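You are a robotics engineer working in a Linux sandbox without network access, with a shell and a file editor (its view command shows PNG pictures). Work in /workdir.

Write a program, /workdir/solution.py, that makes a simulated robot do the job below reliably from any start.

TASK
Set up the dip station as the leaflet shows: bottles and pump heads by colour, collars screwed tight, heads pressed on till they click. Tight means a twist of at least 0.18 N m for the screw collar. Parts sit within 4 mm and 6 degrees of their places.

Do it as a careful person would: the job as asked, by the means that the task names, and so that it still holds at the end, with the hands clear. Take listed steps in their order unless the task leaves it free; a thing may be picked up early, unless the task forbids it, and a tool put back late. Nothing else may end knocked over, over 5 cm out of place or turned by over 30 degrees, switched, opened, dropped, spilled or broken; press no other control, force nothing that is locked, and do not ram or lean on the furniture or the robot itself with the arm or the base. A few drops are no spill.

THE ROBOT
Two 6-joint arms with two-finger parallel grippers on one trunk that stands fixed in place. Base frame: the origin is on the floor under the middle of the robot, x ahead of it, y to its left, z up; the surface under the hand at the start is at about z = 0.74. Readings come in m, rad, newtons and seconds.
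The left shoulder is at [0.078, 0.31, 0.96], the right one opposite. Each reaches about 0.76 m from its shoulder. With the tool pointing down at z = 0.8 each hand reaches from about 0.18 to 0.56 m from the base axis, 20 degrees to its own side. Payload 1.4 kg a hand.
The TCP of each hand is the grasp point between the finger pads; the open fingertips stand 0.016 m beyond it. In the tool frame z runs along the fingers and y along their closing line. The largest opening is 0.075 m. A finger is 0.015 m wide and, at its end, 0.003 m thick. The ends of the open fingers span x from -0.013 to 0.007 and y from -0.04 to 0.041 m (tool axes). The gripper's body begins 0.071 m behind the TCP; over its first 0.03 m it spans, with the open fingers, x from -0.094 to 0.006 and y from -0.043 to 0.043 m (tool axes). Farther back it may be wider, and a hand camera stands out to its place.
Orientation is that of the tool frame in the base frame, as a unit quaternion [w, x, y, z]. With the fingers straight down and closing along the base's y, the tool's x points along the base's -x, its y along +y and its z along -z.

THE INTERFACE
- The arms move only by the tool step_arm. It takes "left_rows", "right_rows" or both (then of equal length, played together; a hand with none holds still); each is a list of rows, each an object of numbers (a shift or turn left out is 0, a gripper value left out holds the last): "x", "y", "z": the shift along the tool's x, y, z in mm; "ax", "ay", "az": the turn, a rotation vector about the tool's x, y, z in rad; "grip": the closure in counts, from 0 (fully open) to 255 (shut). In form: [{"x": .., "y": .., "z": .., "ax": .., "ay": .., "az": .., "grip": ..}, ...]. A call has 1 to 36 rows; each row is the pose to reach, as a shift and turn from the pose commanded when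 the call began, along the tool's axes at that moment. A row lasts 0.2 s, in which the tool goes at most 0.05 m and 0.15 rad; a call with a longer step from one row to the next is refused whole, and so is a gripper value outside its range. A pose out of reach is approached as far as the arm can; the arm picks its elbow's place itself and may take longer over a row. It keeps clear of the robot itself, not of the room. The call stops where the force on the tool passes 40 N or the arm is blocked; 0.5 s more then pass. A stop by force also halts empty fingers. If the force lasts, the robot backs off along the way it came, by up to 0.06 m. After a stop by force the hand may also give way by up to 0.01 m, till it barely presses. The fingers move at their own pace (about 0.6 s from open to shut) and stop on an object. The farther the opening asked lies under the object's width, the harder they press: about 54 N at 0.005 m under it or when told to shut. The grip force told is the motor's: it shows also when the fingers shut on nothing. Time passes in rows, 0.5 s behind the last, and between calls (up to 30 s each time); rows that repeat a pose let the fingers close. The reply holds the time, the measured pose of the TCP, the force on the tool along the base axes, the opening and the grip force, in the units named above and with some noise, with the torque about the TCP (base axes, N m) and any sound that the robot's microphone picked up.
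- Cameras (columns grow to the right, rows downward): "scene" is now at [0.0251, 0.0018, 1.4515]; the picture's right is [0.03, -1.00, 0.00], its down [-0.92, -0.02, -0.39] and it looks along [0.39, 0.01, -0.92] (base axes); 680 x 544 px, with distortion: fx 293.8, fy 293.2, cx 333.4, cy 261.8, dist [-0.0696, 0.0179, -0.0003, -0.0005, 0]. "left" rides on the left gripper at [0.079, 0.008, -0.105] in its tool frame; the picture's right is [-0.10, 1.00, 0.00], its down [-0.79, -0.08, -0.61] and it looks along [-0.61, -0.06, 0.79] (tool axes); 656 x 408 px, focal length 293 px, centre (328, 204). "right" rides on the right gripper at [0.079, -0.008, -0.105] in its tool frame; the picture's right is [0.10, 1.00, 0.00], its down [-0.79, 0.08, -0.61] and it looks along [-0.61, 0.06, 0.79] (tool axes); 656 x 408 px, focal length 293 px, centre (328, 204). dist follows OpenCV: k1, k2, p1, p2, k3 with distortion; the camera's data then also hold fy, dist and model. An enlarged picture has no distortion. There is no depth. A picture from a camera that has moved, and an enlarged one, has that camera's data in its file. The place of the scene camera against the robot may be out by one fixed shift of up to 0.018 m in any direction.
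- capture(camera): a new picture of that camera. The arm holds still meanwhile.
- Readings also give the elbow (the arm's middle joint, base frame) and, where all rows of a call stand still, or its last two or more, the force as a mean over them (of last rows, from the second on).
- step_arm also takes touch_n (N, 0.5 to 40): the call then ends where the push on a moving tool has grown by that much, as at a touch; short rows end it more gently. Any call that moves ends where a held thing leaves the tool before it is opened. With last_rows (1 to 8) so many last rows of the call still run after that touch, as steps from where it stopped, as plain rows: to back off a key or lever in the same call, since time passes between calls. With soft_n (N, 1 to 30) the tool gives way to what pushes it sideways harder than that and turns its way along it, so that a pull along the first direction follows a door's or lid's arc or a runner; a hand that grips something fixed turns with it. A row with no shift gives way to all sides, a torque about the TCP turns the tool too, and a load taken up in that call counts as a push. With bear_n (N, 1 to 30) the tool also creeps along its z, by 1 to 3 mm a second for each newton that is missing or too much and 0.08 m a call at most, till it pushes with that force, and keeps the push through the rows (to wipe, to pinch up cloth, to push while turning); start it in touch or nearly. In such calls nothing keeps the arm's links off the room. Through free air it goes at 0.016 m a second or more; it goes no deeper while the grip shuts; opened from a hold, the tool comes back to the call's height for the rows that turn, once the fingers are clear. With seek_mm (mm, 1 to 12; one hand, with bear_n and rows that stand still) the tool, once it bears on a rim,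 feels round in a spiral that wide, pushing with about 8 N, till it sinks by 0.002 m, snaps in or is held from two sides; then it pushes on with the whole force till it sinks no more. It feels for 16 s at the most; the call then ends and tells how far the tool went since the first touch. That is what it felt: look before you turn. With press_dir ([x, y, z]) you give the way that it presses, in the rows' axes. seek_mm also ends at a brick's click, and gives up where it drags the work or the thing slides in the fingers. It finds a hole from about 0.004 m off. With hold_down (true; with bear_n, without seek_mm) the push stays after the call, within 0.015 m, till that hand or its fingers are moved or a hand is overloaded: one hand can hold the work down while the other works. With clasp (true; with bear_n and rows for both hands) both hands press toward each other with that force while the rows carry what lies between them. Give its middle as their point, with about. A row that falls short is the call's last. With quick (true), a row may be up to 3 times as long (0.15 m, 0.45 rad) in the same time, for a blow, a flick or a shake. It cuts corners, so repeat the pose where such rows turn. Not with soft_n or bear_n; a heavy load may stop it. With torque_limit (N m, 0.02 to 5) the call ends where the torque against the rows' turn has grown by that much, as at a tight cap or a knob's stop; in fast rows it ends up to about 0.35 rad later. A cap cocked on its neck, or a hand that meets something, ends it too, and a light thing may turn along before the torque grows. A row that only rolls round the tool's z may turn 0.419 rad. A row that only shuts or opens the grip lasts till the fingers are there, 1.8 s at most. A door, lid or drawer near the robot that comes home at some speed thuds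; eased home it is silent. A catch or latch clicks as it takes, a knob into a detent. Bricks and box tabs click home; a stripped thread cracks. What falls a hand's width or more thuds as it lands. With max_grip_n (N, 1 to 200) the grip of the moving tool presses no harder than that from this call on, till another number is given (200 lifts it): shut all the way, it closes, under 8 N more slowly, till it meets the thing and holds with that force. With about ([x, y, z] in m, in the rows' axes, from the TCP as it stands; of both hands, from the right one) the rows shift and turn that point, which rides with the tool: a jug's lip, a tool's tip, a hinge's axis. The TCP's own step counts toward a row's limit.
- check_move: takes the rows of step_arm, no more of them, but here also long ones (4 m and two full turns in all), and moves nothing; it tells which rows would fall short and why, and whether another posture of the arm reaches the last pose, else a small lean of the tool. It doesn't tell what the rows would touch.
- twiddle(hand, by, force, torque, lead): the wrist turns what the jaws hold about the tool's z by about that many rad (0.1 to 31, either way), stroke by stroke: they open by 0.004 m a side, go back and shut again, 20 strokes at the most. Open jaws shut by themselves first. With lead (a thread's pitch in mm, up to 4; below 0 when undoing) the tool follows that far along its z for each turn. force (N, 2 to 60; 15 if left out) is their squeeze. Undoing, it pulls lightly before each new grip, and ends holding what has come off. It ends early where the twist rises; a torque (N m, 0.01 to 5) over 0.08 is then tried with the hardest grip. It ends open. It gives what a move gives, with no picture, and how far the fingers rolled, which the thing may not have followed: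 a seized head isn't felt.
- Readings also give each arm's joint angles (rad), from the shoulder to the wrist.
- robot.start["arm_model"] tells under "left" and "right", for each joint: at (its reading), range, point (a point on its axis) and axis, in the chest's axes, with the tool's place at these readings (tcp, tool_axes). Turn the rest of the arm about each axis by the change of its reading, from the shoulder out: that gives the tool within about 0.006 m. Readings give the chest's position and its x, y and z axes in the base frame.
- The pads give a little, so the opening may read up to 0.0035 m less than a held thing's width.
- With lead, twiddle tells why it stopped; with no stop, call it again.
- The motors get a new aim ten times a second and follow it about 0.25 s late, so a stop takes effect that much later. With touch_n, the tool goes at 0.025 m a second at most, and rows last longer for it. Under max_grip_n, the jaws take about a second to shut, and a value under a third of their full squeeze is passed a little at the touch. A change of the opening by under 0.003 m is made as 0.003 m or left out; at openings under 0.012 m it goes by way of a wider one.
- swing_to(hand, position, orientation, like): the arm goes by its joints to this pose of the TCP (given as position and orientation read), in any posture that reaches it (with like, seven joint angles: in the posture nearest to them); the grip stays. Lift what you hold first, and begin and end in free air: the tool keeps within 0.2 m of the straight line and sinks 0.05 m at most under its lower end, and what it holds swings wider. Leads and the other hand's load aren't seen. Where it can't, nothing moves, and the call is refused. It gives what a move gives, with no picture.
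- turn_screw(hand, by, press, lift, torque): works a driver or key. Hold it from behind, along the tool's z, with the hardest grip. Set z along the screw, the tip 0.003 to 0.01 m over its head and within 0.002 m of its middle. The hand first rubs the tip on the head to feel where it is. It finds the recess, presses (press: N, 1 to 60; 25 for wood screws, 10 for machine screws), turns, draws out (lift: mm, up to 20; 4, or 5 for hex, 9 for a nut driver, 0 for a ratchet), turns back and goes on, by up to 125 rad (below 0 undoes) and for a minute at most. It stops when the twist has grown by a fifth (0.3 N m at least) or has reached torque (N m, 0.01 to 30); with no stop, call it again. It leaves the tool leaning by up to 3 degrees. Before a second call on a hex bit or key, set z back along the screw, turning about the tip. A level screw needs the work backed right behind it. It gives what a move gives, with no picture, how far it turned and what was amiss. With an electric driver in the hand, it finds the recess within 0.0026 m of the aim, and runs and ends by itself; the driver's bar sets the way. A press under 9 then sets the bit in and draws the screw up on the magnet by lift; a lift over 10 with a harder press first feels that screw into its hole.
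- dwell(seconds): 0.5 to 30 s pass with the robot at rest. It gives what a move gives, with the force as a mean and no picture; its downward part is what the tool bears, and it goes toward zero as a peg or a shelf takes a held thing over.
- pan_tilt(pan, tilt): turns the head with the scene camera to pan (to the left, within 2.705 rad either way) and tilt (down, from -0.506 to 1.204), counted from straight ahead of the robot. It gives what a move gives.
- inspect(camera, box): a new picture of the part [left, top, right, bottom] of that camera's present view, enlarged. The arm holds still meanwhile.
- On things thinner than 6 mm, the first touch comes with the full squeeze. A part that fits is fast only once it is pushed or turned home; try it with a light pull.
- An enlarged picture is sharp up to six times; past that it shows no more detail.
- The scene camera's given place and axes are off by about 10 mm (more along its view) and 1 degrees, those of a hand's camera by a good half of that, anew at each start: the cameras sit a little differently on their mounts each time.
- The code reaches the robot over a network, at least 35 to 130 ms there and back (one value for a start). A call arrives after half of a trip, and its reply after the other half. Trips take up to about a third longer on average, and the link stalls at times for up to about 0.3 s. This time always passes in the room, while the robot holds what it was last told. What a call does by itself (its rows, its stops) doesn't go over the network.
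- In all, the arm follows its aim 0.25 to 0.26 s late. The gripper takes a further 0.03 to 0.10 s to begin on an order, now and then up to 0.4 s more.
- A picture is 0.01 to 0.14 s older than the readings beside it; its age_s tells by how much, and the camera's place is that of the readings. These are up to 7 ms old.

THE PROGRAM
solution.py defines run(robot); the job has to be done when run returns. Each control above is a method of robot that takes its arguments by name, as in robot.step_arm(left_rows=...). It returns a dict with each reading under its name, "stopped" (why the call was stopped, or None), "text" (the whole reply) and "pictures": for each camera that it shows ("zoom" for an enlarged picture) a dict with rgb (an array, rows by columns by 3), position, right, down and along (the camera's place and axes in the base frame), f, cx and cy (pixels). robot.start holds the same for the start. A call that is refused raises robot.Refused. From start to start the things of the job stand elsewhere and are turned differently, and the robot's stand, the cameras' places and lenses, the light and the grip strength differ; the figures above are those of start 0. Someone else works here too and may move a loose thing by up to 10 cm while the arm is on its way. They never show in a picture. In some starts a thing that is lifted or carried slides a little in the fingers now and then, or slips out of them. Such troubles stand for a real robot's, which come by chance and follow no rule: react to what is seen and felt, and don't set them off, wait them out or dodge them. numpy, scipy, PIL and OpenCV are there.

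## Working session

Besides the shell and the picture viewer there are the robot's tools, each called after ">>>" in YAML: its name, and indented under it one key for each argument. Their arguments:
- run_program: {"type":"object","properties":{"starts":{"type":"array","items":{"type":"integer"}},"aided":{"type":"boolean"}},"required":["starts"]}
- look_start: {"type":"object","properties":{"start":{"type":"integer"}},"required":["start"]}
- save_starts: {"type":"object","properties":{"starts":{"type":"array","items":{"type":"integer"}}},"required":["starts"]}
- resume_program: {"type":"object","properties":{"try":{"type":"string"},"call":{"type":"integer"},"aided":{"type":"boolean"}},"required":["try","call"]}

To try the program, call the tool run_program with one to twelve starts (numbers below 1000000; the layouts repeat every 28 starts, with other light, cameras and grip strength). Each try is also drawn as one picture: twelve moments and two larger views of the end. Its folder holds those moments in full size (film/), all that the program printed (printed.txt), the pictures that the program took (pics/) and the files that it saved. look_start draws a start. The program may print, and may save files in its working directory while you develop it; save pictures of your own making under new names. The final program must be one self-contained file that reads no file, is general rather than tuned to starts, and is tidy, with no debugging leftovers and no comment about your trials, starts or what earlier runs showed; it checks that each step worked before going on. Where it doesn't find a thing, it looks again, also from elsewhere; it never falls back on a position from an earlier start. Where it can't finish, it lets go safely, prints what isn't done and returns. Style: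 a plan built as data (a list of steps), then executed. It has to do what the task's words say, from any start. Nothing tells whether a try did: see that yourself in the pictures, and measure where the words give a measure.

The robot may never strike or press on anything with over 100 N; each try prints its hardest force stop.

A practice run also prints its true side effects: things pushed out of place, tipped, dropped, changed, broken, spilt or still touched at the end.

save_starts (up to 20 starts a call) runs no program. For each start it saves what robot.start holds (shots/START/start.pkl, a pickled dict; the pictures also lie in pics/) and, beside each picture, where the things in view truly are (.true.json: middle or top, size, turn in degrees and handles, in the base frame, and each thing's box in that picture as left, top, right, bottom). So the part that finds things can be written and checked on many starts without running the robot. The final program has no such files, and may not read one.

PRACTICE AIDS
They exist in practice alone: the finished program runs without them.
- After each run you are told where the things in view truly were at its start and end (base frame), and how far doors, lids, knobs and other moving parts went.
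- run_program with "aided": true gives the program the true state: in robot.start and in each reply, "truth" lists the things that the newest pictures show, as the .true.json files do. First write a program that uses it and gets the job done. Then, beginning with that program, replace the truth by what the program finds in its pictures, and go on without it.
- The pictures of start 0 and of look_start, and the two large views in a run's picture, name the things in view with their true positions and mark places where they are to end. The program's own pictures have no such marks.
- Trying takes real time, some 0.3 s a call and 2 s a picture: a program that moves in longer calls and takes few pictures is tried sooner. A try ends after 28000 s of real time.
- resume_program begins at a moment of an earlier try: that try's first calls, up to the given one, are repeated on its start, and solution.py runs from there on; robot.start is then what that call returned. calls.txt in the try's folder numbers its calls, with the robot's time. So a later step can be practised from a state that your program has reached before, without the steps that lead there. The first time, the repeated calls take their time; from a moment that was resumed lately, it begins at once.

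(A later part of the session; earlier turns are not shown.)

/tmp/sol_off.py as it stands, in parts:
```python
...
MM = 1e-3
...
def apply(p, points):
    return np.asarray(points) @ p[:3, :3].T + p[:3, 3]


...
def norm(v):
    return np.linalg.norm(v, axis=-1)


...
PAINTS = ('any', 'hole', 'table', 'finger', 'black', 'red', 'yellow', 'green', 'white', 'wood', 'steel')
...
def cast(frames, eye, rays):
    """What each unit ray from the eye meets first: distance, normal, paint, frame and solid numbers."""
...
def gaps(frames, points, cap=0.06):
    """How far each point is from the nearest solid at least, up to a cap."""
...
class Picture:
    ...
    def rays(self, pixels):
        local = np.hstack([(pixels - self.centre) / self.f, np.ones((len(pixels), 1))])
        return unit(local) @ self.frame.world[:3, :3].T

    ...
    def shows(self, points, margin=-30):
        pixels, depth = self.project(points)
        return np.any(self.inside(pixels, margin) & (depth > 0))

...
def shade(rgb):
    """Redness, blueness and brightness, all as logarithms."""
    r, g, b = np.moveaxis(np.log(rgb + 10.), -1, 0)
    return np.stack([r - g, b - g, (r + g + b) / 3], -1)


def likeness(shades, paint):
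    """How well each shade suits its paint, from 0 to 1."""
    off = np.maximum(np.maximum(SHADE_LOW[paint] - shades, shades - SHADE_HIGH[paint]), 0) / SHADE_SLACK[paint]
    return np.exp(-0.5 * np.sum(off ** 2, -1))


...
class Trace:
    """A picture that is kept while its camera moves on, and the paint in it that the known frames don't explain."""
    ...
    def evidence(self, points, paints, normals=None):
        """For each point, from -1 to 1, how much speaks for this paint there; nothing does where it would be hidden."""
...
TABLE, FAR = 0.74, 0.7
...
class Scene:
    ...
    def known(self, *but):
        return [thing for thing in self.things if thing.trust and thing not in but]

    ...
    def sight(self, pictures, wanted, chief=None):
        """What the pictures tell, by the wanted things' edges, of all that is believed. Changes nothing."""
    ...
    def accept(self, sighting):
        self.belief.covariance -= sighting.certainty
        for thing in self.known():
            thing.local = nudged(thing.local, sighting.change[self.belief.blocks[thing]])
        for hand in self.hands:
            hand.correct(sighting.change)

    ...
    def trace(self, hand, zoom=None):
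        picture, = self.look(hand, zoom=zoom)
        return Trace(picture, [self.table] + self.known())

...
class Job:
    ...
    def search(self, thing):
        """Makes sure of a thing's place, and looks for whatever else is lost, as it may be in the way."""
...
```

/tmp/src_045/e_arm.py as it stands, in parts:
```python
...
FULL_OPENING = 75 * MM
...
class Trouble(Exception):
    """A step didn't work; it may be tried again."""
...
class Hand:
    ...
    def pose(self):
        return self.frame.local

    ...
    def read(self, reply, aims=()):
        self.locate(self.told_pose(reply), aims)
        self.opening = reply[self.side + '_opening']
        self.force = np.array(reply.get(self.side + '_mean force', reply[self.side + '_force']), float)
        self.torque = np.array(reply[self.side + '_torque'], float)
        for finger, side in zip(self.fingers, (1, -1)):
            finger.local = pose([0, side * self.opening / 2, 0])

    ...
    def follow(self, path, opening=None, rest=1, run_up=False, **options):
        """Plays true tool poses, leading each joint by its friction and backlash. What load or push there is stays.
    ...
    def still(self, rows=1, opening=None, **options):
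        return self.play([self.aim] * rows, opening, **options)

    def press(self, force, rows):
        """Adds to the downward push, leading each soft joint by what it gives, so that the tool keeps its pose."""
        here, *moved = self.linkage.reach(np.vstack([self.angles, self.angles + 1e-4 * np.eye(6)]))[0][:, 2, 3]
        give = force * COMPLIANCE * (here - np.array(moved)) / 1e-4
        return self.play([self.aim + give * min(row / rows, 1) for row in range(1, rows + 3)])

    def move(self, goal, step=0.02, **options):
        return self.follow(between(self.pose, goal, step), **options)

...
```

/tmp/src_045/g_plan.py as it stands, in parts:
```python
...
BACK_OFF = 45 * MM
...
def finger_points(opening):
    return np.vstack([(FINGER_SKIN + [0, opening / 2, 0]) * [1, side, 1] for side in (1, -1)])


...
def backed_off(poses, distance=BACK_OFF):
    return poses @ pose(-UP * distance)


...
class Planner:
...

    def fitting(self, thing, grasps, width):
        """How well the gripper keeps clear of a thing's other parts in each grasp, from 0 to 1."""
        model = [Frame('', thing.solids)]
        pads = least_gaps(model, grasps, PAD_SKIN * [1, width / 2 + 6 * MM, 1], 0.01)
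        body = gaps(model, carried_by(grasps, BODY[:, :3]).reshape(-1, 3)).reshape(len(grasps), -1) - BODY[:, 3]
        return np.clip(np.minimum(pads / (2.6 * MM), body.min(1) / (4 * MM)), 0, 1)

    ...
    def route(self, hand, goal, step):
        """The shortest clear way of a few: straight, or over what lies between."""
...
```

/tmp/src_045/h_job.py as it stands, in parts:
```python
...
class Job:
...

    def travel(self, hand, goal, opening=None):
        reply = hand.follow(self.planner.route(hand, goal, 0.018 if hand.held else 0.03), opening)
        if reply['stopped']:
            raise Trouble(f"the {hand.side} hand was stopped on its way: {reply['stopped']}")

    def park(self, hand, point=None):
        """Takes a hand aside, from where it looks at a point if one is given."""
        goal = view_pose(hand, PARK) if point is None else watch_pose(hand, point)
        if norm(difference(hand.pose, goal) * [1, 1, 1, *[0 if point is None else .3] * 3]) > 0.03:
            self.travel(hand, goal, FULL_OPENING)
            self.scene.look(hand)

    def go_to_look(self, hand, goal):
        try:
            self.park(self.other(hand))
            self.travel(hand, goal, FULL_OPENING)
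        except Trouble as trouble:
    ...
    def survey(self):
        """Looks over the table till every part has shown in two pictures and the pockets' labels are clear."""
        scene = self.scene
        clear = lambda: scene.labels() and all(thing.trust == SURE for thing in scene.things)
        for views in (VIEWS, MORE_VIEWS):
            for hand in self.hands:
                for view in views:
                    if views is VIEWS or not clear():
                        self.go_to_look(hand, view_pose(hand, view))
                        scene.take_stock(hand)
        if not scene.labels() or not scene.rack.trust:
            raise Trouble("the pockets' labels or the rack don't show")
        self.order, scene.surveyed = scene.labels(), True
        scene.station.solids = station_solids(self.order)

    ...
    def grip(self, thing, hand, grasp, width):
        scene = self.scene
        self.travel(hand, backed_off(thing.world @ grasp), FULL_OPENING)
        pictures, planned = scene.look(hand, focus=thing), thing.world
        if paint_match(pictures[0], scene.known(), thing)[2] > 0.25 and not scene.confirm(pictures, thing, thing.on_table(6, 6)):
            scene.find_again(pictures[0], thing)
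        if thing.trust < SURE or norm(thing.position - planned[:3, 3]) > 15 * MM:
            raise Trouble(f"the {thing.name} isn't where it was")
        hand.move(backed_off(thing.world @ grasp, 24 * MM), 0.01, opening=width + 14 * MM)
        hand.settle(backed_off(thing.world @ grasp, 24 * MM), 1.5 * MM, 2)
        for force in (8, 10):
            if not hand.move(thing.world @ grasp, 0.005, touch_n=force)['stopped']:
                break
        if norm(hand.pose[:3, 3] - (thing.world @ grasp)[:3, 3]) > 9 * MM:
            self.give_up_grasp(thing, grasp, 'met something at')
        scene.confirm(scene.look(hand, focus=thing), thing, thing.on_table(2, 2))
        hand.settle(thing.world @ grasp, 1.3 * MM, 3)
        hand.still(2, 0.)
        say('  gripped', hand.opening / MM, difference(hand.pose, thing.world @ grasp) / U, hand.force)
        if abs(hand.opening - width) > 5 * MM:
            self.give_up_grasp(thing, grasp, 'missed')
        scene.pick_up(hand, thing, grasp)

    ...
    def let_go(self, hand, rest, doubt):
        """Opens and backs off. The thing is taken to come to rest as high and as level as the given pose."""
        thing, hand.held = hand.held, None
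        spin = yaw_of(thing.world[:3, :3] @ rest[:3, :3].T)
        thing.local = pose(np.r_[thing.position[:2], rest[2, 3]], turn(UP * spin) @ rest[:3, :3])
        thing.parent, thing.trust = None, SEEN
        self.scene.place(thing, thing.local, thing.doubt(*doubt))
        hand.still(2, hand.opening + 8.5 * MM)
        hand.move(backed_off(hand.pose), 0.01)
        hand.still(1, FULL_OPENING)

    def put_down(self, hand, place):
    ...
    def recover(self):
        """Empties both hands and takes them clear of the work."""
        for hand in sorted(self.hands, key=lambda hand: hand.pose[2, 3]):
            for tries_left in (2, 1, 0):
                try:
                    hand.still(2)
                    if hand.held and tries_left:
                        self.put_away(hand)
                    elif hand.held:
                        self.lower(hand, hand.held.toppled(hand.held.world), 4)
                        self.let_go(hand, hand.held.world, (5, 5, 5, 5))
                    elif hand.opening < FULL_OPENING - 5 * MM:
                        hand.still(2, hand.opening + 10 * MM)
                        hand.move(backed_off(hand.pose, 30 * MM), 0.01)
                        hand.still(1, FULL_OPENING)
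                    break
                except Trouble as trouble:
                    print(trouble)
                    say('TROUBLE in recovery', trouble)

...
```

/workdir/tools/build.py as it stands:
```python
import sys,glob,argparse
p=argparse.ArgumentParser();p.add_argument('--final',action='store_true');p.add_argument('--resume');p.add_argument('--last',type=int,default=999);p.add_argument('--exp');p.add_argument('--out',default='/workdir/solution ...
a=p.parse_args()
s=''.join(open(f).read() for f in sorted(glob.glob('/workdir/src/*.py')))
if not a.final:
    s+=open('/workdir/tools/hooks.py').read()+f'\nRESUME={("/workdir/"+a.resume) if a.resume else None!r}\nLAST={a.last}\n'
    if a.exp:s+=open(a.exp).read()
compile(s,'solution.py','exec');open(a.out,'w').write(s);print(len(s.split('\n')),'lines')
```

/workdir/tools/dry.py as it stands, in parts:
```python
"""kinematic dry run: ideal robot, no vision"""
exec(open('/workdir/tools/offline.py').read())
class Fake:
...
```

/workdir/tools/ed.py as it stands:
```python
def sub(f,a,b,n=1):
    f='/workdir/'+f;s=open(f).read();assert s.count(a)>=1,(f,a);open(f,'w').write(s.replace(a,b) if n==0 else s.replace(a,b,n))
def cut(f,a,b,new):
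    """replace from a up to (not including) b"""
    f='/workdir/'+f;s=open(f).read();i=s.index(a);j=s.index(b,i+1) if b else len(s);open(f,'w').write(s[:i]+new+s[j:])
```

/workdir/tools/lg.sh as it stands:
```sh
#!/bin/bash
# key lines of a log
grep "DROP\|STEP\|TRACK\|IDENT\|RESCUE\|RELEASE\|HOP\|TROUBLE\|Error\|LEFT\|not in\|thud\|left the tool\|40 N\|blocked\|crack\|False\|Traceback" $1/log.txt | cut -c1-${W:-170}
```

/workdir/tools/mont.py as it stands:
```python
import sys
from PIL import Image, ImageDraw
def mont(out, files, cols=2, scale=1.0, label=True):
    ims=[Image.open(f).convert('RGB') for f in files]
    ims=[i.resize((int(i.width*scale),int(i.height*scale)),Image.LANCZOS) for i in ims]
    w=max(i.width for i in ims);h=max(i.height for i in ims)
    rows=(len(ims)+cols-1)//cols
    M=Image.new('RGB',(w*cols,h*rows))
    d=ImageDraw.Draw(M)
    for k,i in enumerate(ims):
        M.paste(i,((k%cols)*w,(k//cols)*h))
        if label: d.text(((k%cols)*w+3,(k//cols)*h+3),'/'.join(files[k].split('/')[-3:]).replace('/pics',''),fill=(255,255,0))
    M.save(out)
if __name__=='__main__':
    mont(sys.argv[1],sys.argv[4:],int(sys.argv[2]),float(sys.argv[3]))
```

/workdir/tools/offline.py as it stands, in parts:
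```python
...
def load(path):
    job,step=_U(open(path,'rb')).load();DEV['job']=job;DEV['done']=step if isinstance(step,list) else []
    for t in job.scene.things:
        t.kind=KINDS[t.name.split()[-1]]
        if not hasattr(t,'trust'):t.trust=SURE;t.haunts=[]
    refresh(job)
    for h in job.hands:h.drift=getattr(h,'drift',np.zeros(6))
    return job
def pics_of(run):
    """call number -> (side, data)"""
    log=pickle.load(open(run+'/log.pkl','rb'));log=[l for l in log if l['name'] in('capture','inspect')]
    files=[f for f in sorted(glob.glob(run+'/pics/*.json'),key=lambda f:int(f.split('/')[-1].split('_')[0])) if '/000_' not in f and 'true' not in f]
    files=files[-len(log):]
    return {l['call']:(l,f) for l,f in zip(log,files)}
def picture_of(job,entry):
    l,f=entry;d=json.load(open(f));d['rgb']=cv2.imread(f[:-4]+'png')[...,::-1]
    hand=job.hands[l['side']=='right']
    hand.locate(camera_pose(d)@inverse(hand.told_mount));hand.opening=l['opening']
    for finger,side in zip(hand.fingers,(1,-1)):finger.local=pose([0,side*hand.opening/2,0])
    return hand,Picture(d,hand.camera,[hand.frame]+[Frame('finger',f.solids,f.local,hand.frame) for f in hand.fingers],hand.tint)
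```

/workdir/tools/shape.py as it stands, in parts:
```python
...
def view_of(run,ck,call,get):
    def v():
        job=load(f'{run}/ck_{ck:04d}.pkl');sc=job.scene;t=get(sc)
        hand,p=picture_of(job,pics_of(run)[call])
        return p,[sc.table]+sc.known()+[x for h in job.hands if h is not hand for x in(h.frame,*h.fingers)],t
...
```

```bash
cd /workdir && python - <<'E'
exec(open('tools/ed.py').read())
J='src/h_job.py'
cut(J,"    def travel(self","    def park(",'''    def travel(self, hand, goal, opening=None):
        """Takes a hand to a goal and to an opening; in a tight place, its fingers don't open till they are out of it."""
        if opening and (opening < hand.opening or self.planner.roomy(hand.pose)):
            hand.open_to(opening)
        reply = hand.follow(self.planner.route(hand, goal, 0.018 if hand.held else 0.03))
        if reply['stopped']:
            raise Trouble(f"the {hand.side} hand was stopped on its way: {reply['stopped']}")
        if opening:
            hand.open_to(opening)

    def back_off(self, hand, distance=BACK_OFF):
        hand.move(backed_off(hand.pose, distance), 0.01)
        if self.planner.roomy(hand.pose):
            hand.open_to(FULL_OPENING)

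''')
sub(J,'''        scene = self.scene
        self.travel(hand, backed_off(thing.world @ grasp), FULL_OPENING)
''','''        scene, before = self.scene, backed_off(thing.world @ grasp)
        self.travel(hand, before, FULL_OPENING if self.planner.roomy(before) else width + 14 * MM)
''')
sub(J,'''        hand.move(backed_off(thing.world @ grasp, 24 * MM), 0.01, opening=width + 14 * MM)
''','''        hand.open_to(width + 14 * MM)
        hand.move(backed_off(thing.world @ grasp, 24 * MM), 0.01)
''')
sub(J,'''        hand.move(backed_off(hand.pose), 0.01)
        hand.still(1, FULL_OPENING)
''','''        self.back_off(hand)
''')
sub(J,'''                        hand.move(backed_off(hand.pose, 30 * MM), 0.01)
                        hand.still(1, FULL_OPENING)
''','''                        self.back_off(hand, 30 * MM)
''')
sub('src/e_arm.py','''    def press(self''','''    def open_to(self, opening):
        if abs(opening - self.opening) > 3 * MM:
            self.still(2, min(opening, FULL_OPENING))

    def press(self''')
sub('src/g_plan.py','''    def fitting(self''','''    def roomy(self, tool):
        """Whether the fingers can open fully in this pose."""
        return gaps([self.scene.table] + self.scene.known(), apply(tool, finger_points(FULL_OPENING))).min() > 5 * MM

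    def fitting(self''')
E
for s in 28 31 32 33 35; do echo == $s; W=150 tools/lg.sh runs/047_start$s | awk '/DROP (pump|green head)/{f=1} f' | head -32; done
```

```text
== 28
[285 539s] DROP pump 6 19 [ 638.6 -147.4  884.2]
[286 540s]    robot: right  ['heard: thud, thud']
[287 542s] TROUBLE the pump slipped out of the fingers
[292 548s] STEP 8 put a pump into the middle bottle
[292 548s] TRACK pump [634.4 -94.1 765. ]
[298 554s] IDENTIFIED pump 23 of 120 0.78 226 c0.25 True tilt 85 [  13.2 -167.1    3.7] err [ 3.7  1.6 -0.5] yaw 2.2 tilt 87
[298 554s] HOP pump right lean 60 True [622.2   1.9 758.2] tilt 0>0
[311 602s] DROP pump 2 18 [ 648.8 -280.9  884.2]
[313 605s] TROUBLE the pump slipped out of the fingers
[318 611s] STEP 9 put a pump into the right bottle
[318 611s] TRACK pump [ 642.6 -229.9  765. ]
[324 617s] TRACK pump [ 660. -140.  765.]
[330 625s] IDENTIFIED pump 1 of 1 0.77 57 c-0.00 False tilt 82 [ -54.  -107.2   12.4] err [-116.2   75.3   10.9] yaw -4.2 tilt 87
[330 625s] HOP pump right lean 50 True [624.4 -83.1 758.1] tilt 0>0
[362 674s]   confirm pump False 0.36 83 w0.27 m0.81  moved [0. 0. 0. 0. 0. 0.] err [1.5 0.3 0.2] yaw 1.0 tilt 0
[367 681s] STEP 7 put a pump into the left bottle
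[367 681s] TROUBLE no grasp takes the pump
[369 688s] STEP 8 put a pump into the middle bottle
[369 688s] RESCUE pump left w 9 tool z [0.25, -0.2, -0.95] slant 0.23 [  0.   0. 144.]
[373 698s]   confirm pump False 0.20 24 w0.03 m1.00  moved [0. 0. 0. 0. 0. 0.] err [-59.9  52.2 -70.8] yaw 5.3 tilt 0
[373 698s] TROUBLE the pump isn't where it was
[375 700s] STEP 7 put a pump into the left bottle
[375 700s] TROUBLE no grasp takes the pump
[377 705s] STEP 8 put a pump into the middle bottle
[377 705s] TRACK pump [561.9  -9.9 765. ]
[385 718s] TRACK pump [644.  50. 839.]
[393 743s] IDENTIFIED pump 6 of 120 0.86 147 c0.09 True tilt 85 [114.3 159.    3.8] err [ 1.7 -0.3  0.1] yaw -4.7 tilt 85
[393 743s] TROUBLE no grasp takes the pump
[395 776s] STEP 7 put a pump into the left bottle
[395 776s] TROUBLE no grasp takes the pump
[397 780s] STEP 8 put a pump into the middle bottle
[397 780s] TRACK pump [678.2  82.9 765. ]
== 31
[236 398s] DROP pump 14 19 [616.8 -20.9 884.5]
[237 400s]    robot: right  ['heard: thud, thud']
[238 401s] TROUBLE the pump slipped out of the fingers
[243 408s] STEP 8 put a pump into the middle bottle
[243 408s] TRACK pump [611.   34.4 765. ]
[251 420s] IDENTIFIED pump 10 of 120 0.88 91 c0.16 False tilt 87 [ 41.4 193.2   9.4] err [-2.5  0.9  2.3] yaw 7.0 tilt 85
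[251 420s] HOP pump right lean 70 True [609.8 -14.5 758.2] tilt 0>0
[265 469s] DROP pump 2 18 [ 621.4 -297.   886.3]
[267 472s] TROUBLE the pump slipped out of the fingers
[272 478s] STEP 9 put a pump into the right bottle
[272 478s] TRACK pump [ 622.2 -243.9  765. ]
[278 488s] IDENTIFIED pump 34 of 60 0.90 303 c0.59 True tilt 85 [-152.4 -181.3    3.4] err [-1.3 -1.1  0.1] yaw -3.9 tilt 85
[278 488s] HOP pump right lean 60 True [ 607.1 -100.   758.2] tilt 0>0
[290 523s] DROP pump 2 16 [ 619.4 -340.3  878.2]
[293 527s]    robot: right stopped in row 6 (right hand): the held thing left the tool; the commanded pose is now the measured one ['heard: thud']
[293 527s] TROUBLE the pump slipped out of the fingers
[298 534s] STEP 7 put a pump into the left bottle
[298 534s] TRACK pump [ 610.  -191.3  765. ]
[304 542s] TRACK pump [ 560. -274.  743.]
[310 552s] IDENTIFIED pump 49 of 120 0.88 417 c0.75 True tilt 85 [ -23.4 -357.2    3.5] err [ 0.9 -0.4 -0.1] yaw 1.3 tilt 85
[310 552s] TROUBLE no grasp takes the pump
[312 585s] STEP 8 put a pump into the middle bottle
[312 585s] HOP pump right lean 130 False [346.8  66.8 743.1] tilt 85>85
[322 604s]    robot: right stopped in row 5 (right hand): the held thing left the tool; the commanded pose is now the measured one 
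[322 604s] TROUBLE the pump slipped out of the fingers
[327 610s] STEP 9 put a pump into the right bottle
[327 610s] TRACK pump [ 548. -188.  765.]
[333 618s] IDENTIFIED pump 24 of 121 0.92 419 c0.78 True tilt 85 [-156.5 -178.7    3.3] err [ 0.4 -0.6 -0.2] yaw -1.0 tilt 85
[333 618s] RESCUE pump right w 16 tool z [0.27, -0.03, -0.96] slant 0.26 [ 0.  0. 92.]
[347 670s] RELEASE pump [ 422.8 -251.8  747.4] tilt 90 lean 10
[360 692s] HOP pump right lean 70 False [400.  195.2 743.1] tilt 85>85
[385 731s] HOP pump left lean 80 True [607.  -99.9 758.1] tilt 85>0
== 32
[217 383s] DROP pump 11 19 [636.1 -81.2 885.4]
[218 384s]    robot: right  ['heard: thud']
[219 386s] TROUBLE the pump slipped out of the fingers
[224 392s] STEP 8 put a pump into the middle bottle
[224 392s] TRACK pump [633.7 -21.7 765. ]
[232 402s] TRACK pump [668. 422. 743.]
[238 421s] TRACK pump [674. 332. 743.]
[244 458s] TRACK pump [674. 278. 743.]
[250 494s] TRACK pump [680. 224. 743.]
[256 531s] TRACK pump [ 660. -140.  765.]
[264 573s] IDENTIFIED pump 1 of 2 0.64 84 c0.00 False tilt 84 [ -54.8 -104.6   14.7] err [-106.9    7.3   10.2] yaw 2.9 tilt 88
[264 573s] HOP pump right lean 60 True [627.7 -20.3 758.2] tilt 0>0
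[277 595s]   confirm pump False 0.41 64 w0.12 m0.76  moved [0. 0. 0. 0. 0. 0.] err [ 1.1 -1.2  1.9] yaw 0.1 tilt 0
[298 626s] STEP 9 put a pump into the right bottle
[298 626s] HOP pump right lean 60 True [ 626.2 -105.4  758.1] tilt 0>0
[310 647s] DROP pump 10 16 [ 630.1 -207.3  882.2]
[311 649s]    robot: right  ['heard: thud']
[312 650s] TROUBLE the pump slipped out of the fingers
[317 656s] STEP 7 put a pump into the left bottle
[317 656s] TRACK pump [ 629.3 -156.5  765. ]
[323 662s] IDENTIFIED pump 9 of 60 0.87 290 c0.16 False tilt 4 [  11.3 -195.2    8.6] err [ 2.7  1.2 -1.1] yaw 1.3 tilt 5
[323 662s] RESCUE pump right w 9 tool z [0.14, 0.59, -0.79] slant -0.23 [  0.   0. 144.]
[327 684s]   confirm pump False 0.12 18 w0.06 m1.00  moved [0. 0. 0. 0. 0. 0.] err [-64.6 -28.6 -70.1] yaw 3.5 tilt 0
[327 684s] TROUBLE the pump isn't where it was
[329 686s] STEP 9 put a pump into the right bottle
[329 686s] HOP pump right lean 60 True [ 626.4 -105.4  758.1] tilt 3>0
[355 725s]   confirm pump False 0.40 85 w0.24 m0.93  moved [0. 0. 0. 0. 0. 0.] err [ 0.  -0.2  0.5] yaw 0.8 tilt 0
[360 732s] STEP 7 put a pump into the left bottle
[360 732s] TRACK pump [563.2 -25.7 765. ]
[366 743s] TRACK pump [680. 194. 743.]
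[374 767s] TRACK pump [674. 314. 743.]
[380 803s] TRACK pump [662. 428. 743.]
== 33
[373 719s] DROP pump 12 18 [ 610.9 -120.2  887.1]
[374 720s]    robot: right  ['heard: thud']
[375 722s] TROUBLE the pump slipped out of the fingers
[380 728s] STEP 9 put a pump into the right bottle
[380 728s] TRACK pump [609.5 -64.2 765. ]
[386 735s] TRACK pump [674. 218. 743.]
[394 749s] TRACK pump [668. 320. 743.]
[400 786s] TRACK pump [668. 368. 743.]
[408 826s] TRACK pump [656. 452. 743.]
[418 872s] TRACK pump [644. 404. 761.]
[428 916s] TRACK pump [674. 164. 743.]
[436 958s] TRACK pump [ 660. -140.  765.]
[444 1001s] TRACK pump [ 500. -140.  765.]
[450 1011s] TRACK pump [660. 140. 765.]
[456 1026s] TRACK pump [500. 140. 765.]
[462 1052s] TRACK pump [ 300. -140.  765.]
[470 1078s] TRACK pump [ 660. -400.  765.]
[476 1088s] TRACK pump [ 500. -400.  765.]
[482 1099s] TRACK pump [300. 140. 765.]
[492 1120s] TRACK pump [ 300. -400.  765.]
[498 1130s] HOP pump right lean 50 True [ 604.5 -100.4  758.1] tilt 0>0
[519 1166s]   confirm pump False 0.43 101 w0.27 m0.99  moved [0. 0. 0. 0. 0. 0.] err [0.2 0.1 0.4] yaw -0.1 tilt 0
[524 1174s] STEP 8 put a pump into the middle bottle
[524 1174s] TRACK pump [609.5 -64.2 765. ]
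[530 1182s] TRACK pump [674. 224. 743.]
[538 1196s] TRACK pump [668. 314. 743.]
[544 1232s] TRACK pump [662. 380. 743.]
[552 1273s] TRACK pump [656. 452. 743.]
[562 1318s] TRACK pump [674. 164. 743.]
[570 1360s] TRACK pump [ 660. -140.  765.]
[578 1403s] TRACK pump [ 500. -140.  765.]
[584 1412s] TRACK pump [660. 140. 765.]
== 35
[240 426s] DROP pump 1 18 [ 619.9 -315.9  888. ]
[241 427s]    robot: right  ['heard: thud']
[242 429s] TROUBLE the pump slipped out of the fingers
[247 435s] STEP 9 put a pump into the right bottle
[247 435s] TRACK pump [ 611.8 -260.5  765. ]
[253 443s] IDENTIFIED pump 11 of 61 0.89 422 c0.36 False tilt 0 [  22.  -299.7    9.9] err [ 2.3  0.3 -0.6] yaw 4.1 tilt 0
[253 443s] HOP pump right lean 60 True [604.1 -99.7 758. ] tilt 0>0
[288 511s] STEP 8 put a pump into the middle bottle
[288 511s] HOP pump right lean 60 True [605.8 -14.3 758.2] tilt 0>0
[316 557s] STEP 10 screw a collar onto the left bottle
[316 557s] HOP collar right lean 20 False [ 440. -180.  740.] tilt 0>0
[331 581s] DROP collar 1 11 [ 495.7 -279.8  772.7]
[333 584s] TROUBLE the collar slipped out of the fingers
[338 590s] STEP 11 screw a collar onto the middle bottle
[338 590s] TRACK collar [ 472.7 -235.1  765. ]
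[344 599s] IDENTIFIED collar 73 of 121 0.99 258 c0.69 True tilt 0 [-105.5 -265.7    0.4] err [-0.5 -0.7  0.4] yaw -0.7 tilt 0
[344 599s] HOP collar right lean 50 True [605.9 -14.3 862.2] tilt 0>0
[387 681s] STEP 12 screw a collar onto the right bottle
[387 681s] HOP collar right lean 40 True [604.4 -99.7 862.1] tilt 0>0
[420 728s] STEP 10 screw a collar onto the left bottle
[420 728s] HOP collar right lean 20 False [ 440. -180.  740.] tilt 0>0
[442 759s] HOP collar left lean 40 True [609.6  71.  862.1] tilt 0>0
[469 803s] STEP 13 press the head onto the middle pump
[469 803s] HOP yellow head right lean 50 True [608.  -13.6 908.3] tilt 0>0
[482 830s] DROP yellow head 21 35 [ 513.9 -167.8  877.2]
[483 832s]    robot: right  ['heard: thud']
[484 833s] TROUBLE the yellow head slipped out of the fingers
[489 839s] STEP 14 press the head onto the left pump
[489 839s] TRACK yellow head [ 522.8 -127.5  765. ]
[495 847s] IDENTIFIED yellow head 15 of 60 0.94 270 c0.71 True tilt 0 [ -87.9 -154.8    0.3] err [-0.4 -0.5 -0.2] yaw -0.3 tilt 0
[495 847s] HOP red head right lean 0 False [ 440. -180.  740.] tilt 0>0
[508 889s] DROP red head 3 12 [ 404.1 -279.7  768.6]
```

```bash
cd /workdir && ls runs/047_start33/ck_* | tr '\n' ' '; cat > /tmp/sp.py <<'E'
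exec(open('/workdir/tools/offline.py').read())
def replay(run,ck,upto):
    job=load(f'{run}/ck_{ck:04d}.pkl');sc=job.scene;P=pics_of(run)
    groups=[];
    for c in sorted(P):
        if ck<c<=upto:
            hand,pic=picture_of(job,P[c])
            lm=[t for t in sc.known() if pic.shows(t.points)]
            if lm:
                s=sc.sight([pic],lm)
                if s.share>.45 and s.count>50: sc.accept(s)
            groups.append((c,P[c][0]['name'],Trace(pic,[sc.table]+sc.known())))
    return job,groups
def peaks(sc,traces,thing):
    cell, spots = 6 * MM, []
    grid = np.moveaxis(np.mgrid[0.2:FAR + 0.03:cell, -0.55:0.55:cell, TABLE + cell / 2:TABLE + 0.19:cell], 0, -1)
    gap = gaps([sc.table] + sc.known(), grid.reshape(-1, 3), 0.03).reshape(grid.shape[:3])
    votes = sum(trace.evidence(grid, thing.solids[0].paint) for trace in traces)
    votes = gaussian_filter(np.maximum(votes, -1) * (gap > 0) * (gap < 0.03), 1)
    votes[(grid[..., 0] > FAR - 0.02) & (thing.colour is None)] = 0
    while votes.max() > 0.25 and len(spots) < 25:
        spots.append((grid.reshape(-1, 3)[votes.argmax()],votes.max()))
        votes[norm(grid - spots[-1][0]) < 0.05] = 0
    return spots
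if __name__=='__main__':
  for run,ck,ups in (('runs/047_start33',380,(386,394,456)),('runs/047_start32',224,(232,238,264)),('runs/047_start28',377,(385,393))):
    job,G=replay(run,ck,max(ups));sc=job.scene
    thing=[p for p in sc.pumps if not p.trust or p.trust<2][0]
    for up in ups:
        print(run,up,[g[0] for g in G if g[0]<=up][-4:],' '.join('(%d %d %d)%.1f'%(*(p/MM),v) for p,v in peaks(sc,[g[2] for g in G if g[0]<=up],thing)))
E
python /tmp/sp.py
```

```text
runs/047_start33/ck_0000.pkl runs/047_start33/ck_0006.pkl runs/047_start33/ck_0012.pkl runs/047_start33/ck_0032.pkl runs/047_start33/ck_0054.pkl runs/047_start33/ck_0103.pkl runs/047_start33/ck_0123.pkl runs/047_start33/ck_0156.pkl runs/047_start33/ck_0208.pkl runs/047_start33/ck_0263.pkl runs/047_start33/ck_0331.pkl runs/047_start33/ck_0359.pkl runs/047_start33/ck_0380.pkl runs/047_start33/ck_0524.pkl runs/047_start33/ck_0872.pkl runs/047_start33/ck_0874.pkl runs/047_start33/ck_0876.pkl runs/047_start33/ck_0878.pkl runs/047_start33/ck_0880.pkl runs/047_start33/ck_0882.pkl runs/047_start33/ck_0884.pkl runs/047_start33 386 [382, 383, 385, 386] (674 217 743)0.7 (410 -160 743)0.5 (632 49 881)0.5 (578 97 820)0.5 (644 -22 851)0.5 (374 -166 779)0.4 (644 181 767)0.4 (632 -376 929)0.4 (614 2 893)0.4 (656 91 863)0.3
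runs/047_start33 394 [390, 391, 393, 394] (674 217 743)3.4 (656 349 755)3.3 (668 301 743)2.8 (674 157 743)2.6 (674 398 743)2.3 (656 445 743)2.0 (656 115 767)1.9 (650 260 767)1.8 (584 109 826)1.3 (679 494 743)0.8 (626 55 923)0.7 (644 187 773)0.6 (626 409 767)0.6 (626 -376 929)0.5 (410 -160 743)0.5 (650 122 820)0.4 (374 -166 779)0.4
runs/047_start33 456 [452, 453, 455, 456] (656 439 743)18.4 (656 349 755)18.0 (674 260 743)17.0 (674 169 743)16.9 (644 295 761)15.2 (679 115 743)11.5 (650 217 761)11.3 (674 488 743)10.8 (638 398 767)10.3 (644 134 773)6.7 (404 -166 749)6.1 (620 55 929)4.3 (566 97 839)4.1 (626 475 761)2.7 (632 -376 929)1.8 (338 -118 743)1.3 (578 134 743)0.9 (656 -430 743)0.8 (656 -328 743)0.7 (602 79 887)0.7 (584 -262 743)0.7 (608 128 808)0.5 (596 -418 743)0.5 (326 -262 743)0.5 (332 -316 743)0.4
runs/047_start32 232 [228, 229, 231, 232] (662 415 743)2.0 (668 362 743)2.0 (668 307 743)1.9 (656 260 761)1.5 (608 115 808)1.2 (674 109 755)1.2 (679 217 743)1.0 (632 91 881)0.8 (679 163 743)0.8 (662 103 808)0.7 (674 73 857)0.7 (590 109 857)0.6 (644 -382 929)0.6 (632 343 773)0.4 (620 -436 869)0.4 (632 -328 929)0.3
runs/047_start32 238 [234, 235, 237, 238] (668 404 743)4.8 (674 331 743)4.6 (674 278 743)4.0 (679 223 743)2.5 (638 362 767)1.9 (679 109 749)1.6 (679 169 743)1.3 (662 103 797)1.1 (596 109 833)1.0 (674 97 857)1.0 (644 248 773)0.7 (614 91 887)0.7 (638 307 773)0.6 (650 -376 929)0.6 (650 -322 929)0.4 (662 -442 863)0.4 (632 421 773)0.3
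runs/047_start32 264 [260, 261, 263, 264] (674 331 743)12.8 (674 272 743)12.5 (662 415 743)11.1 (679 217 743)10.2 (679 163 743)7.1 (644 368 761)6.5 (679 109 749)4.2 (638 301 767)3.2 (662 109 797)2.6 (644 242 773)1.9 (620 109 826)1.2 (674 103 857)1.1 (596 128 743)0.8 (650 -328 929)0.8 (650 -388 929)0.7 (679 31 785)0.5 (644 187 773)0.4
runs/047_start28 385 [381, 382, 384, 385] (632 -58 911)0.4 (644 49 839)0.4 (668 55 743)0.3 (656 -100 893)0.3 (679 -178 887)0.3
runs/047_start28 393 [389, 390, 392, 393] (668 49 743)0.8 (638 -70 929)0.8 (650 55 833)0.5 (674 103 761)0.3
```

```bash
cd /workdir && cat > /tmp/sp2.py <<'E'
__name__='x'
exec(open('/tmp/sp.py').read())
out=[]
for run,ck,up,sel in (('runs/047_start33',380,394,(382,385,390,391,393,394)),('runs/047_start32',224,238,(228,231,232))):
    job,G=replay(run,ck,up);sc=job.scene
    for c,n,t in G:
        if c not in sel: continue
        picture=t.picture
        shades = shade(picture.rgb[::2, ::2]) - picture.tint
        pixels = np.stack(np.meshgrid(*(np.arange(0., size, 2) for size in picture.size)), -1).reshape(-1, 2)
        exp=cast([sc.table]+sc.known()+picture.gripper,picture.frame.position,picture.rays(pixels))[2].reshape(shades.shape[:2])
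        foreign=(likeness(shades,PAINTS.index('table'))<.5)&np.isin(exp,[0,PAINTS.index('table')])
        k=int(0.075*picture.f)|1
        bulk=cv2.dilate((cv2.blur(foreign.astype(np.float32),(k,k))>.85).astype(np.uint8),np.ones((k,k)))
        im=picture.raw[::2,::2,::-1].copy();b=np.zeros_like(im);b[...,0]=bulk*150;b[...,1]=np.clip(t.gains[PAINTS.index('white')],0,1)*255;b[...,2]=foreign*100
        out.append(cv2.resize(np.hstack([im[::-1,::-1],b[::-1,::-1]]),(656,204)))
out+= [np.zeros_like(out[0])]*(len(out)%2)
cv2.imwrite('/tmp/v.png',np.vstack([np.hstack(out[i:i+2]) for i in range(0,len(out),2)]))
E
python /tmp/sp2.py
```

```text
(no output)
```

View /tmp/v.png

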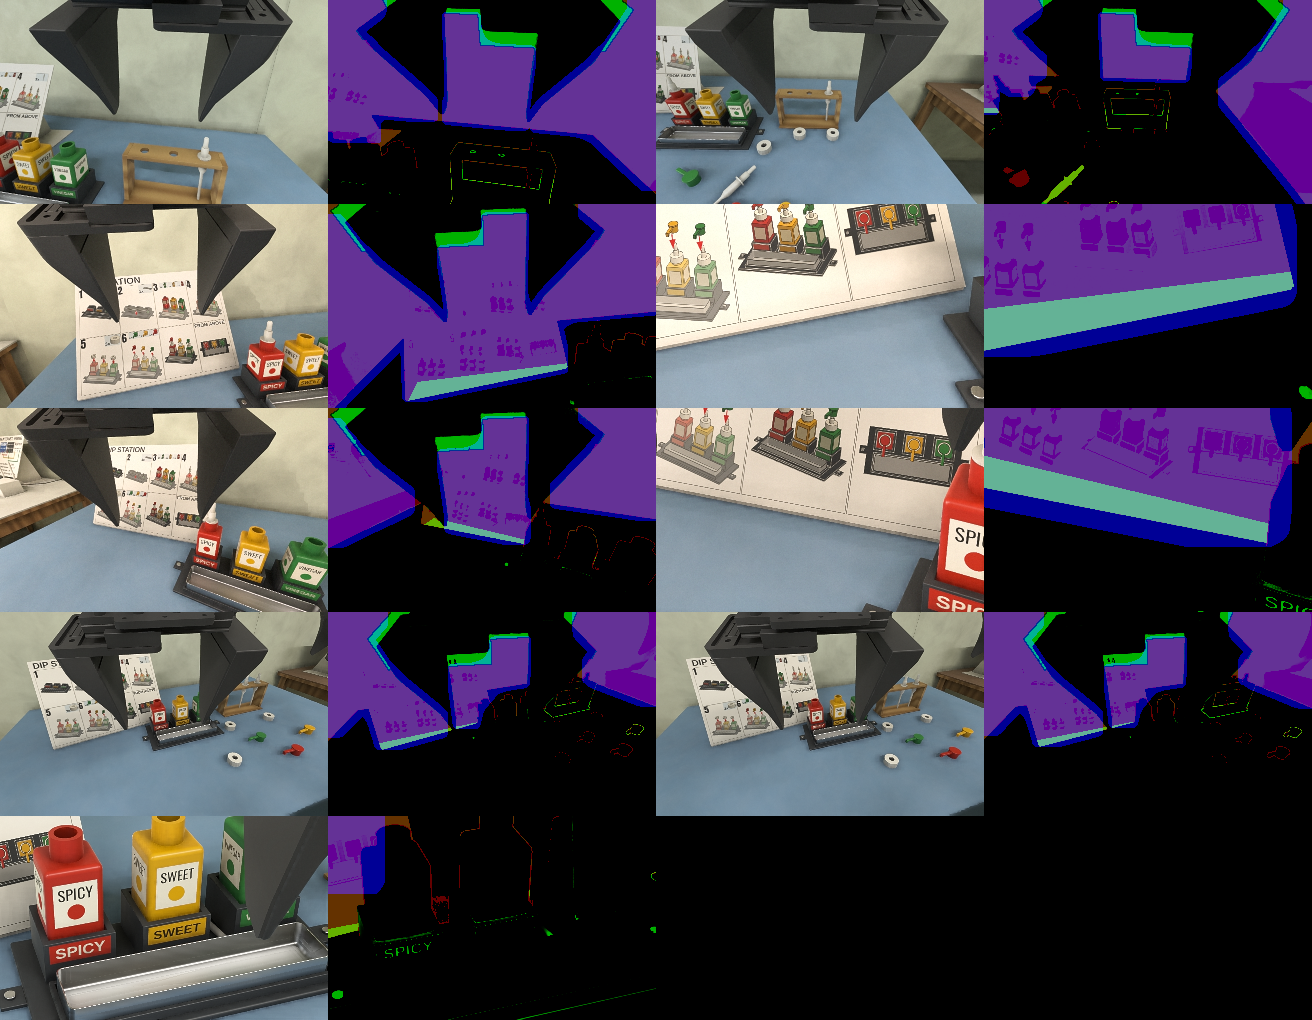

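```bash
cd /workdir && cat runs/04[2-7]*/log.txt | grep IDENTIFIED | python -c "
import sys,re,numpy as np
R=[]
for l in sys.stdin:
    m=re.search(r'IDENTIFIED (.*?) (\d+) of (\d+) ([\d.]+) (\d+) c([-\d.]+) (\w+) tilt (\d+) \[(.*?)\] err \[(.*?)\]',l)
    if m: R.append((float(m[4])+float(m[6]),m[1],m[2],m[4],m[5],m[6],m[7],m[8],m[9],round(np.linalg.norm([float(x) for x in m[10].split()]),1)))
R.sort();print(len(R))
for r in R:
    if r[0]<1.15 or r[-1]>6:print('%.2f'%r[0],*r[1:])
"
```

```text
94
0.53 pump 1 0.53 112 -0.00 False 89  -49.6 -107.2   20.6 110.8
0.53 pump 1 0.53 95 -0.00 False 83 -60.4 105.6  18.3 103.2
0.57 red head 1 0.52 75 0.05 False 117  -7.2  85.1 110.8 284.4
0.58 pump 1 0.58 95 -0.00 False 92 -62.9 108.8  26.  100.4
0.59 pump 1 0.59 61 0.00 False 81  -52.3 -107.1   11.1 108.0
0.60 pump 1 0.60 64 -0.00 False 82  -52.9 -107.4   11.7 152.9
0.60 pump 1 0.60 87 0.00 False 84  -53.8 -106.9   14.4 100.0
0.60 pump 2 0.60 65 -0.00 False 86  -57.  -107.8   17.8 107.4
0.64 pump 1 0.64 84 0.00 False 84  -54.8 -104.6   14.7 107.6
0.66 pump 1 0.66 89 -0.00 False 86  -56.6 -104.9   16.8 99.7
0.67 pump 1 0.67 90 0.00 False 85  -55.8 -104.7   15.9 99.6
0.77 pump 1 0.77 57 -0.00 False 82  -54.  -107.2   12.4 138.9
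0.78 collar 1 0.83 187 -0.05 False 1 -67.2 -78.2  10.3 0.6
0.81 pump 1 0.75 177 0.06 False 0  -0.3 -85.3  19.  0.9
0.81 pump 2 0.81 125 0.00 False 90 -58.6 104.2  23.1 98.1
0.90 collar 2 0.94 176 -0.04 False 1 -66.7 -78.7  10.7 1.4
0.90 collar 2 0.93 178 -0.03 False 1 -66.  -78.5  10.9 1.5
0.90 pump 6 0.78 166 0.12 True 85 113.9 159.1   3.8 0.9
0.91 collar 2 0.95 183 -0.04 False 1 -66.1 -78.5  11.  1.8
0.91 collar 2 0.96 179 -0.05 False 1 -66.3 -78.5  10.7 0.9
0.91 pump 2 0.78 167 0.13 True 85 113.1 159.2   3.8 1.2
0.91 pump 6 0.78 163 0.13 True 85 114.3 159.1   3.8 2.1
0.92 pump 9 0.79 164 0.13 True 85 113.9 159.3   3.8 0.9
0.93 collar 2 0.96 181 -0.03 False 1 -66.3 -78.5  10.8 1.1
0.95 pump 6 0.86 147 0.09 True 85 114.3 159.    3.8 1.7
1.03 pump 23 0.78 226 0.25 True 85   13.2 -167.1    3.7 4.1
1.03 pump 9 0.87 290 0.16 False 4   11.3 -195.2    8.6 3.2
1.04 pump 10 0.88 91 0.16 False 87  41.4 193.2   9.4 3.5
1.13 pump 5 0.82 381 0.31 False 85   16.7 -343.4  122.8 1.9
1.59 pan 62 0.89 702 0.70 False 1 -135.1   78.8   -6.2 8.0
```

```bash
cd /workdir && W=150 tools/lg.sh runs/047_start35 | tail -45; W=150 tools/lg.sh runs/047_start30 | grep -v TRACK | tail -32
```

```text
[515 898s] STEP 15 press the head onto the right pump
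[515 898s] TRACK red head [ 412.  -239.5  765. ]
[523 910s] IDENTIFIED red head 13 of 61 0.83 234 c0.71 True tilt 85 [-208.9 -236.7   13. ] err [-0.5 -1.4  0.5] yaw -32.6 tilt 84
[523 910s] HOP green head right lean 50 True [604.9 -97.6 908.3] tilt 0>0
[536 947s] DROP green head 9 16 [ 513.8 -107.1  886.8]
[537 948s]    robot: right  ['heard: thud']
[538 950s] TROUBLE the green head slipped out of the fingers
[543 956s] STEP 13 press the head onto the middle pump
[543 956s] TRACK green head [ 545.4 -117.8  765. ]
[549 965s] IDENTIFIED green head 9 of 60 0.79 259 c0.57 False tilt 84 [-76.2 -83.7  22.6] err [ 0.1  0.3 -0.1] yaw -54.0 tilt 85
[549 965s] HOP yellow head right lean 50 True [608.  -13.7 908.3] tilt 0>0
[674 1133s] STEP 14 press the head onto the left pump
[674 1133s] TRACK red head [ 378.7 -238.8  765. ]
[682 1148s] IDENTIFIED red head 13 of 61 0.82 219 c0.72 True tilt 85 [-208.7 -236.3   13. ] err [-0.3 -1.   0.5] yaw -32.5 tilt 84
[682 1148s] RESCUE red head right w 28 tool z [0.6, 0.14, -0.79] slant 0.29 [1.5 2.7 7.6]
[701 1192s] RELEASE red head [ 370.1 -242.4  743.3] tilt 12 lean 40
[710 1210s] TRACK red head [ 371.8 -238.6  765. ]
[718 1225s] IDENTIFIED red head 10 of 62 0.91 273 c0.68 True tilt 0 [-227.5 -234.5    0.1] err [-0.5 -1.2 -0.5] yaw -0.6 tilt 0
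[718 1225s] HOP red head left lean 50 True [610.7  71.5 908.3] tilt 0>0
[789 1331s] STEP 15 press the head onto the right pump
[789 1331s] RESCUE green head left w 24 tool z [0.74, -0.31, -0.59] slant 0.10 [-9.8 -1.7 12. ]
[796 1344s] TROUBLE the fingers met something at the green head
[801 1350s] STEP 15 press the head onto the right pump
[801 1350s] TRACK green head [530.9 -82.5 765. ]
[809 1364s] IDENTIFIED green head 12 of 62 0.86 262 c0.59 False tilt 85 [-76.5 -84.   23.2] err [-0.2 -0.   0.5] yaw -53.9 tilt 85
[809 1364s] RESCUE green head left w 24 tool z [0.74, -0.31, -0.59] slant 0.09 [-9.8 -1.7 12. ]
[817 1398s] TROUBLE the fingers met something at the green head
[822 1404s] STEP 15 press the head onto the right pump
[822 1404s] TRACK green head [531.4 -82.7 765. ]
[830 1418s] IDENTIFIED green head 10 of 62 0.88 274 c0.59 False tilt 85 [-76.7 -84.2  23.7] err [-0.4 -0.2  1. ] yaw -53.7 tilt 85
[830 1418s] TROUBLE no grasp takes the green head
[832 1440s] STEP 15 press the head onto the right pump
[832 1440s] TRACK green head [530.8 -82.8 765. ]
[838 1449s] IDENTIFIED green head 13 of 62 0.86 270 c0.59 False tilt 85 [-76.9 -84.2  23.8] err [-0.6 -0.2  1.2] yaw -53.8 tilt 85
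[838 1449s] TROUBLE no grasp takes the green head
[840 1470s] STEP 15 press the head onto the right pump
[840 1470s] TRACK green head [530.7 -82.8 765. ]
[846 1479s] IDENTIFIED green head 13 of 62 0.88 272 c0.58 False tilt 85 [-76.8 -84.1  23.8] err [-0.5 -0.2  1.1] yaw -53.8 tilt 85
[846 1479s] TROUBLE no grasp takes the green head
[848 1501s] STEP 15 press the head onto the right pump
[848 1501s] TRACK green head [530.8 -82.8 765. ]
[854 1510s] IDENTIFIED green head 12 of 62 0.88 271 c0.60 False tilt 85 [-76.8 -84.3  23.8] err [-0.6 -0.3  1.1] yaw -53.9 tilt 85
[854 1510s] TROUBLE no grasp takes the green head
[856 1532s] STEP 16 take the hands clear
[858 1534s] LEFT ['press the head onto the right pump', 'take the hands clear']
[517 1205s]    robot: right  ['stops so far: 1, the hardest at 40 N']
[518 1206s]    robot: left  ['stops so far: 1, the hardest at 40 N']
[518 1206s] STEP 8 put a pump into the middle bottle
[519 1213s]    robot: right  ['stops so far: 1, the hardest at 40 N']
[522 1219s]    robot: right  ['stops so far: 1, the hardest at 40 N']
[524 1223s]    robot: left  ['stops so far: 1, the hardest at 40 N']
[527 1238s]    robot: left  ['stops so far: 1, the hardest at 40 N']
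[530 1242s]    robot: left  ['stops so far: 1, the hardest at 40 N']
[532 1245s]    robot: right  ['stops so far: 1, the hardest at 40 N']
[535 1279s]    robot: right  ['stops so far: 1, the hardest at 40 N']
[537 1283s]    robot: left  ['stops so far: 1, the hardest at 40 N']
[540 1286s]    robot: left  ['stops so far: 1, the hardest at 40 N']
[543 1319s]    robot: left  ['stops so far: 1, the hardest at 40 N']
[546 1322s]    robot: left  ['stops so far: 1, the hardest at 40 N']
[549 1355s]    robot: left  ['stops so far: 1, the hardest at 40 N']
[552 1358s]    robot: left  ['stops so far: 1, the hardest at 40 N']
[555 1394s]    robot: left  ['stops so far: 1, the hardest at 40 N']
[557 1398s]    robot: right  ['stops so far: 1, the hardest at 40 N']
[560 1404s]    robot: right  ['stops so far: 1, the hardest at 40 N']
[563 1412s]    robot: right  ['stops so far: 1, the hardest at 40 N']
[565 1417s]    robot: left  ['stops so far: 1, the hardest at 40 N']
[568 1422s]    robot: left  ['stops so far: 1, the hardest at 40 N']
[570 1422s] IDENTIFIED pump 1 of 24 0.53 95 c-0.00 False tilt 83 [-60.4 105.6  18.3] err [-56.  -55.2 -66.8] yaw 6.6 tilt 0
[570 1422s] RESCUE pump left w 16 tool z [0.28, -0.43, -0.86] slant 0.25 [ 0.  0. 92.]
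[571 1441s]    robot: left  ['stops so far: 1, the hardest at 40 N']
[572 1441s]   confirm pump False 0.30 42 w0.02 m0.96  moved [0. 0. 0. 0. 0. 0.] err [-56.  -55.2 -66.8] yaw 6.6 tilt 0
[572 1441s] TROUBLE the pump isn't where it was
[573 1443s]    robot: left  ['stops so far: 1, the hardest at 40 N']
[574 1444s]    robot: right  ['stops so far: 1, the hardest at 40 N']
[574 1444s] STEP 16 take the hands clear
[575 1448s]    robot: left  ['stops so far: 1, the hardest at 40 N']
[576 1448s] LEFT ['put a pump into the middle bottle', 'screw a collar onto the left bottle', 'screw a collar onto the middle bottle', 'screw a collar
```

```bash
cd /workdir && awk '/^\[789 /{f=1} /^\[801 /{f=0} f' runs/047_start35/log.txt | cut -c1-200; ls runs/047_start35/ov_0{78,79,80,81}*; python tools/mont.py /tmp/v.png 2 0.55 $(ls runs/047_start35/ov_0809* runs/047_start35/ov_079[0-6]* | head -6)
```

```text
[789 1331s]   look right zoom 0.81 542 [-1.4  0.4  0.1  0.   0.1  0.1]  0.4s
[789 1331s]   confirm red head True 0.79 155 w0.71 m0.89  moved [-0.1 -0.2  0.1 -0.1  0.4  0.5] err [0.8 0.4 0.4] yaw 0.6 tilt 1
[789 1331s] HEAD [-0.9 -0.2 -9.9 -0.1  0.4  0.6]
[789 1331s] STEP 15 press the head onto the right pump
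[789 1331s] RESCUE green head left w 24 tool z [0.74, -0.31, -0.59] slant 0.10 [-9.8 -1.7 12. ]
[791 1336s]   look right  0.76 742 [-0.9 -0.2 -0.4 -0.3  0.3  0.1]  0.2s
[793 1340s]   look left  0.78 1379 [ 0.9 -0.6  0.1  0.1 -0.1 -0.2]  0.5s
[793 1340s]   confirm green head True 0.50 22 w0.36 m0.88  moved [-0.  -0.  -0.   0.1 -0.  -0. ] err [-0.4 -0.   0.4] yaw -53.5 tilt 85
[795 1343s]    robot: left stopped in row 5 (left hand): TOUCH 
[796 1344s]    robot: left stopped in row 3 (left hand): TOUCH 
[796 1344s] TROUBLE the fingers met something at the green head
runs/047_start35/ov_0784_l.jpg
runs/047_start35/ov_0784_r.jpg
runs/047_start35/ov_0789_l.jpg
runs/047_start35/ov_0789_r.jpg
runs/047_start35/ov_0791_r.jpg
runs/047_start35/ov_0793_l.jpg
runs/047_start35/ov_0803_l.jpg
runs/047_start35/ov_0805_r.jpg
runs/047_start35/ov_0806_r.jpg
runs/047_start35/ov_0808_r.jpg
runs/047_start35/ov_0809_a.jpg
runs/047_start35/ov_0809_b.jpg
runs/047_start35/ov_0809_r.jpg
runs/047_start35/ov_0811_r.jpg
runs/047_start35/ov_0813_l.jpg
```

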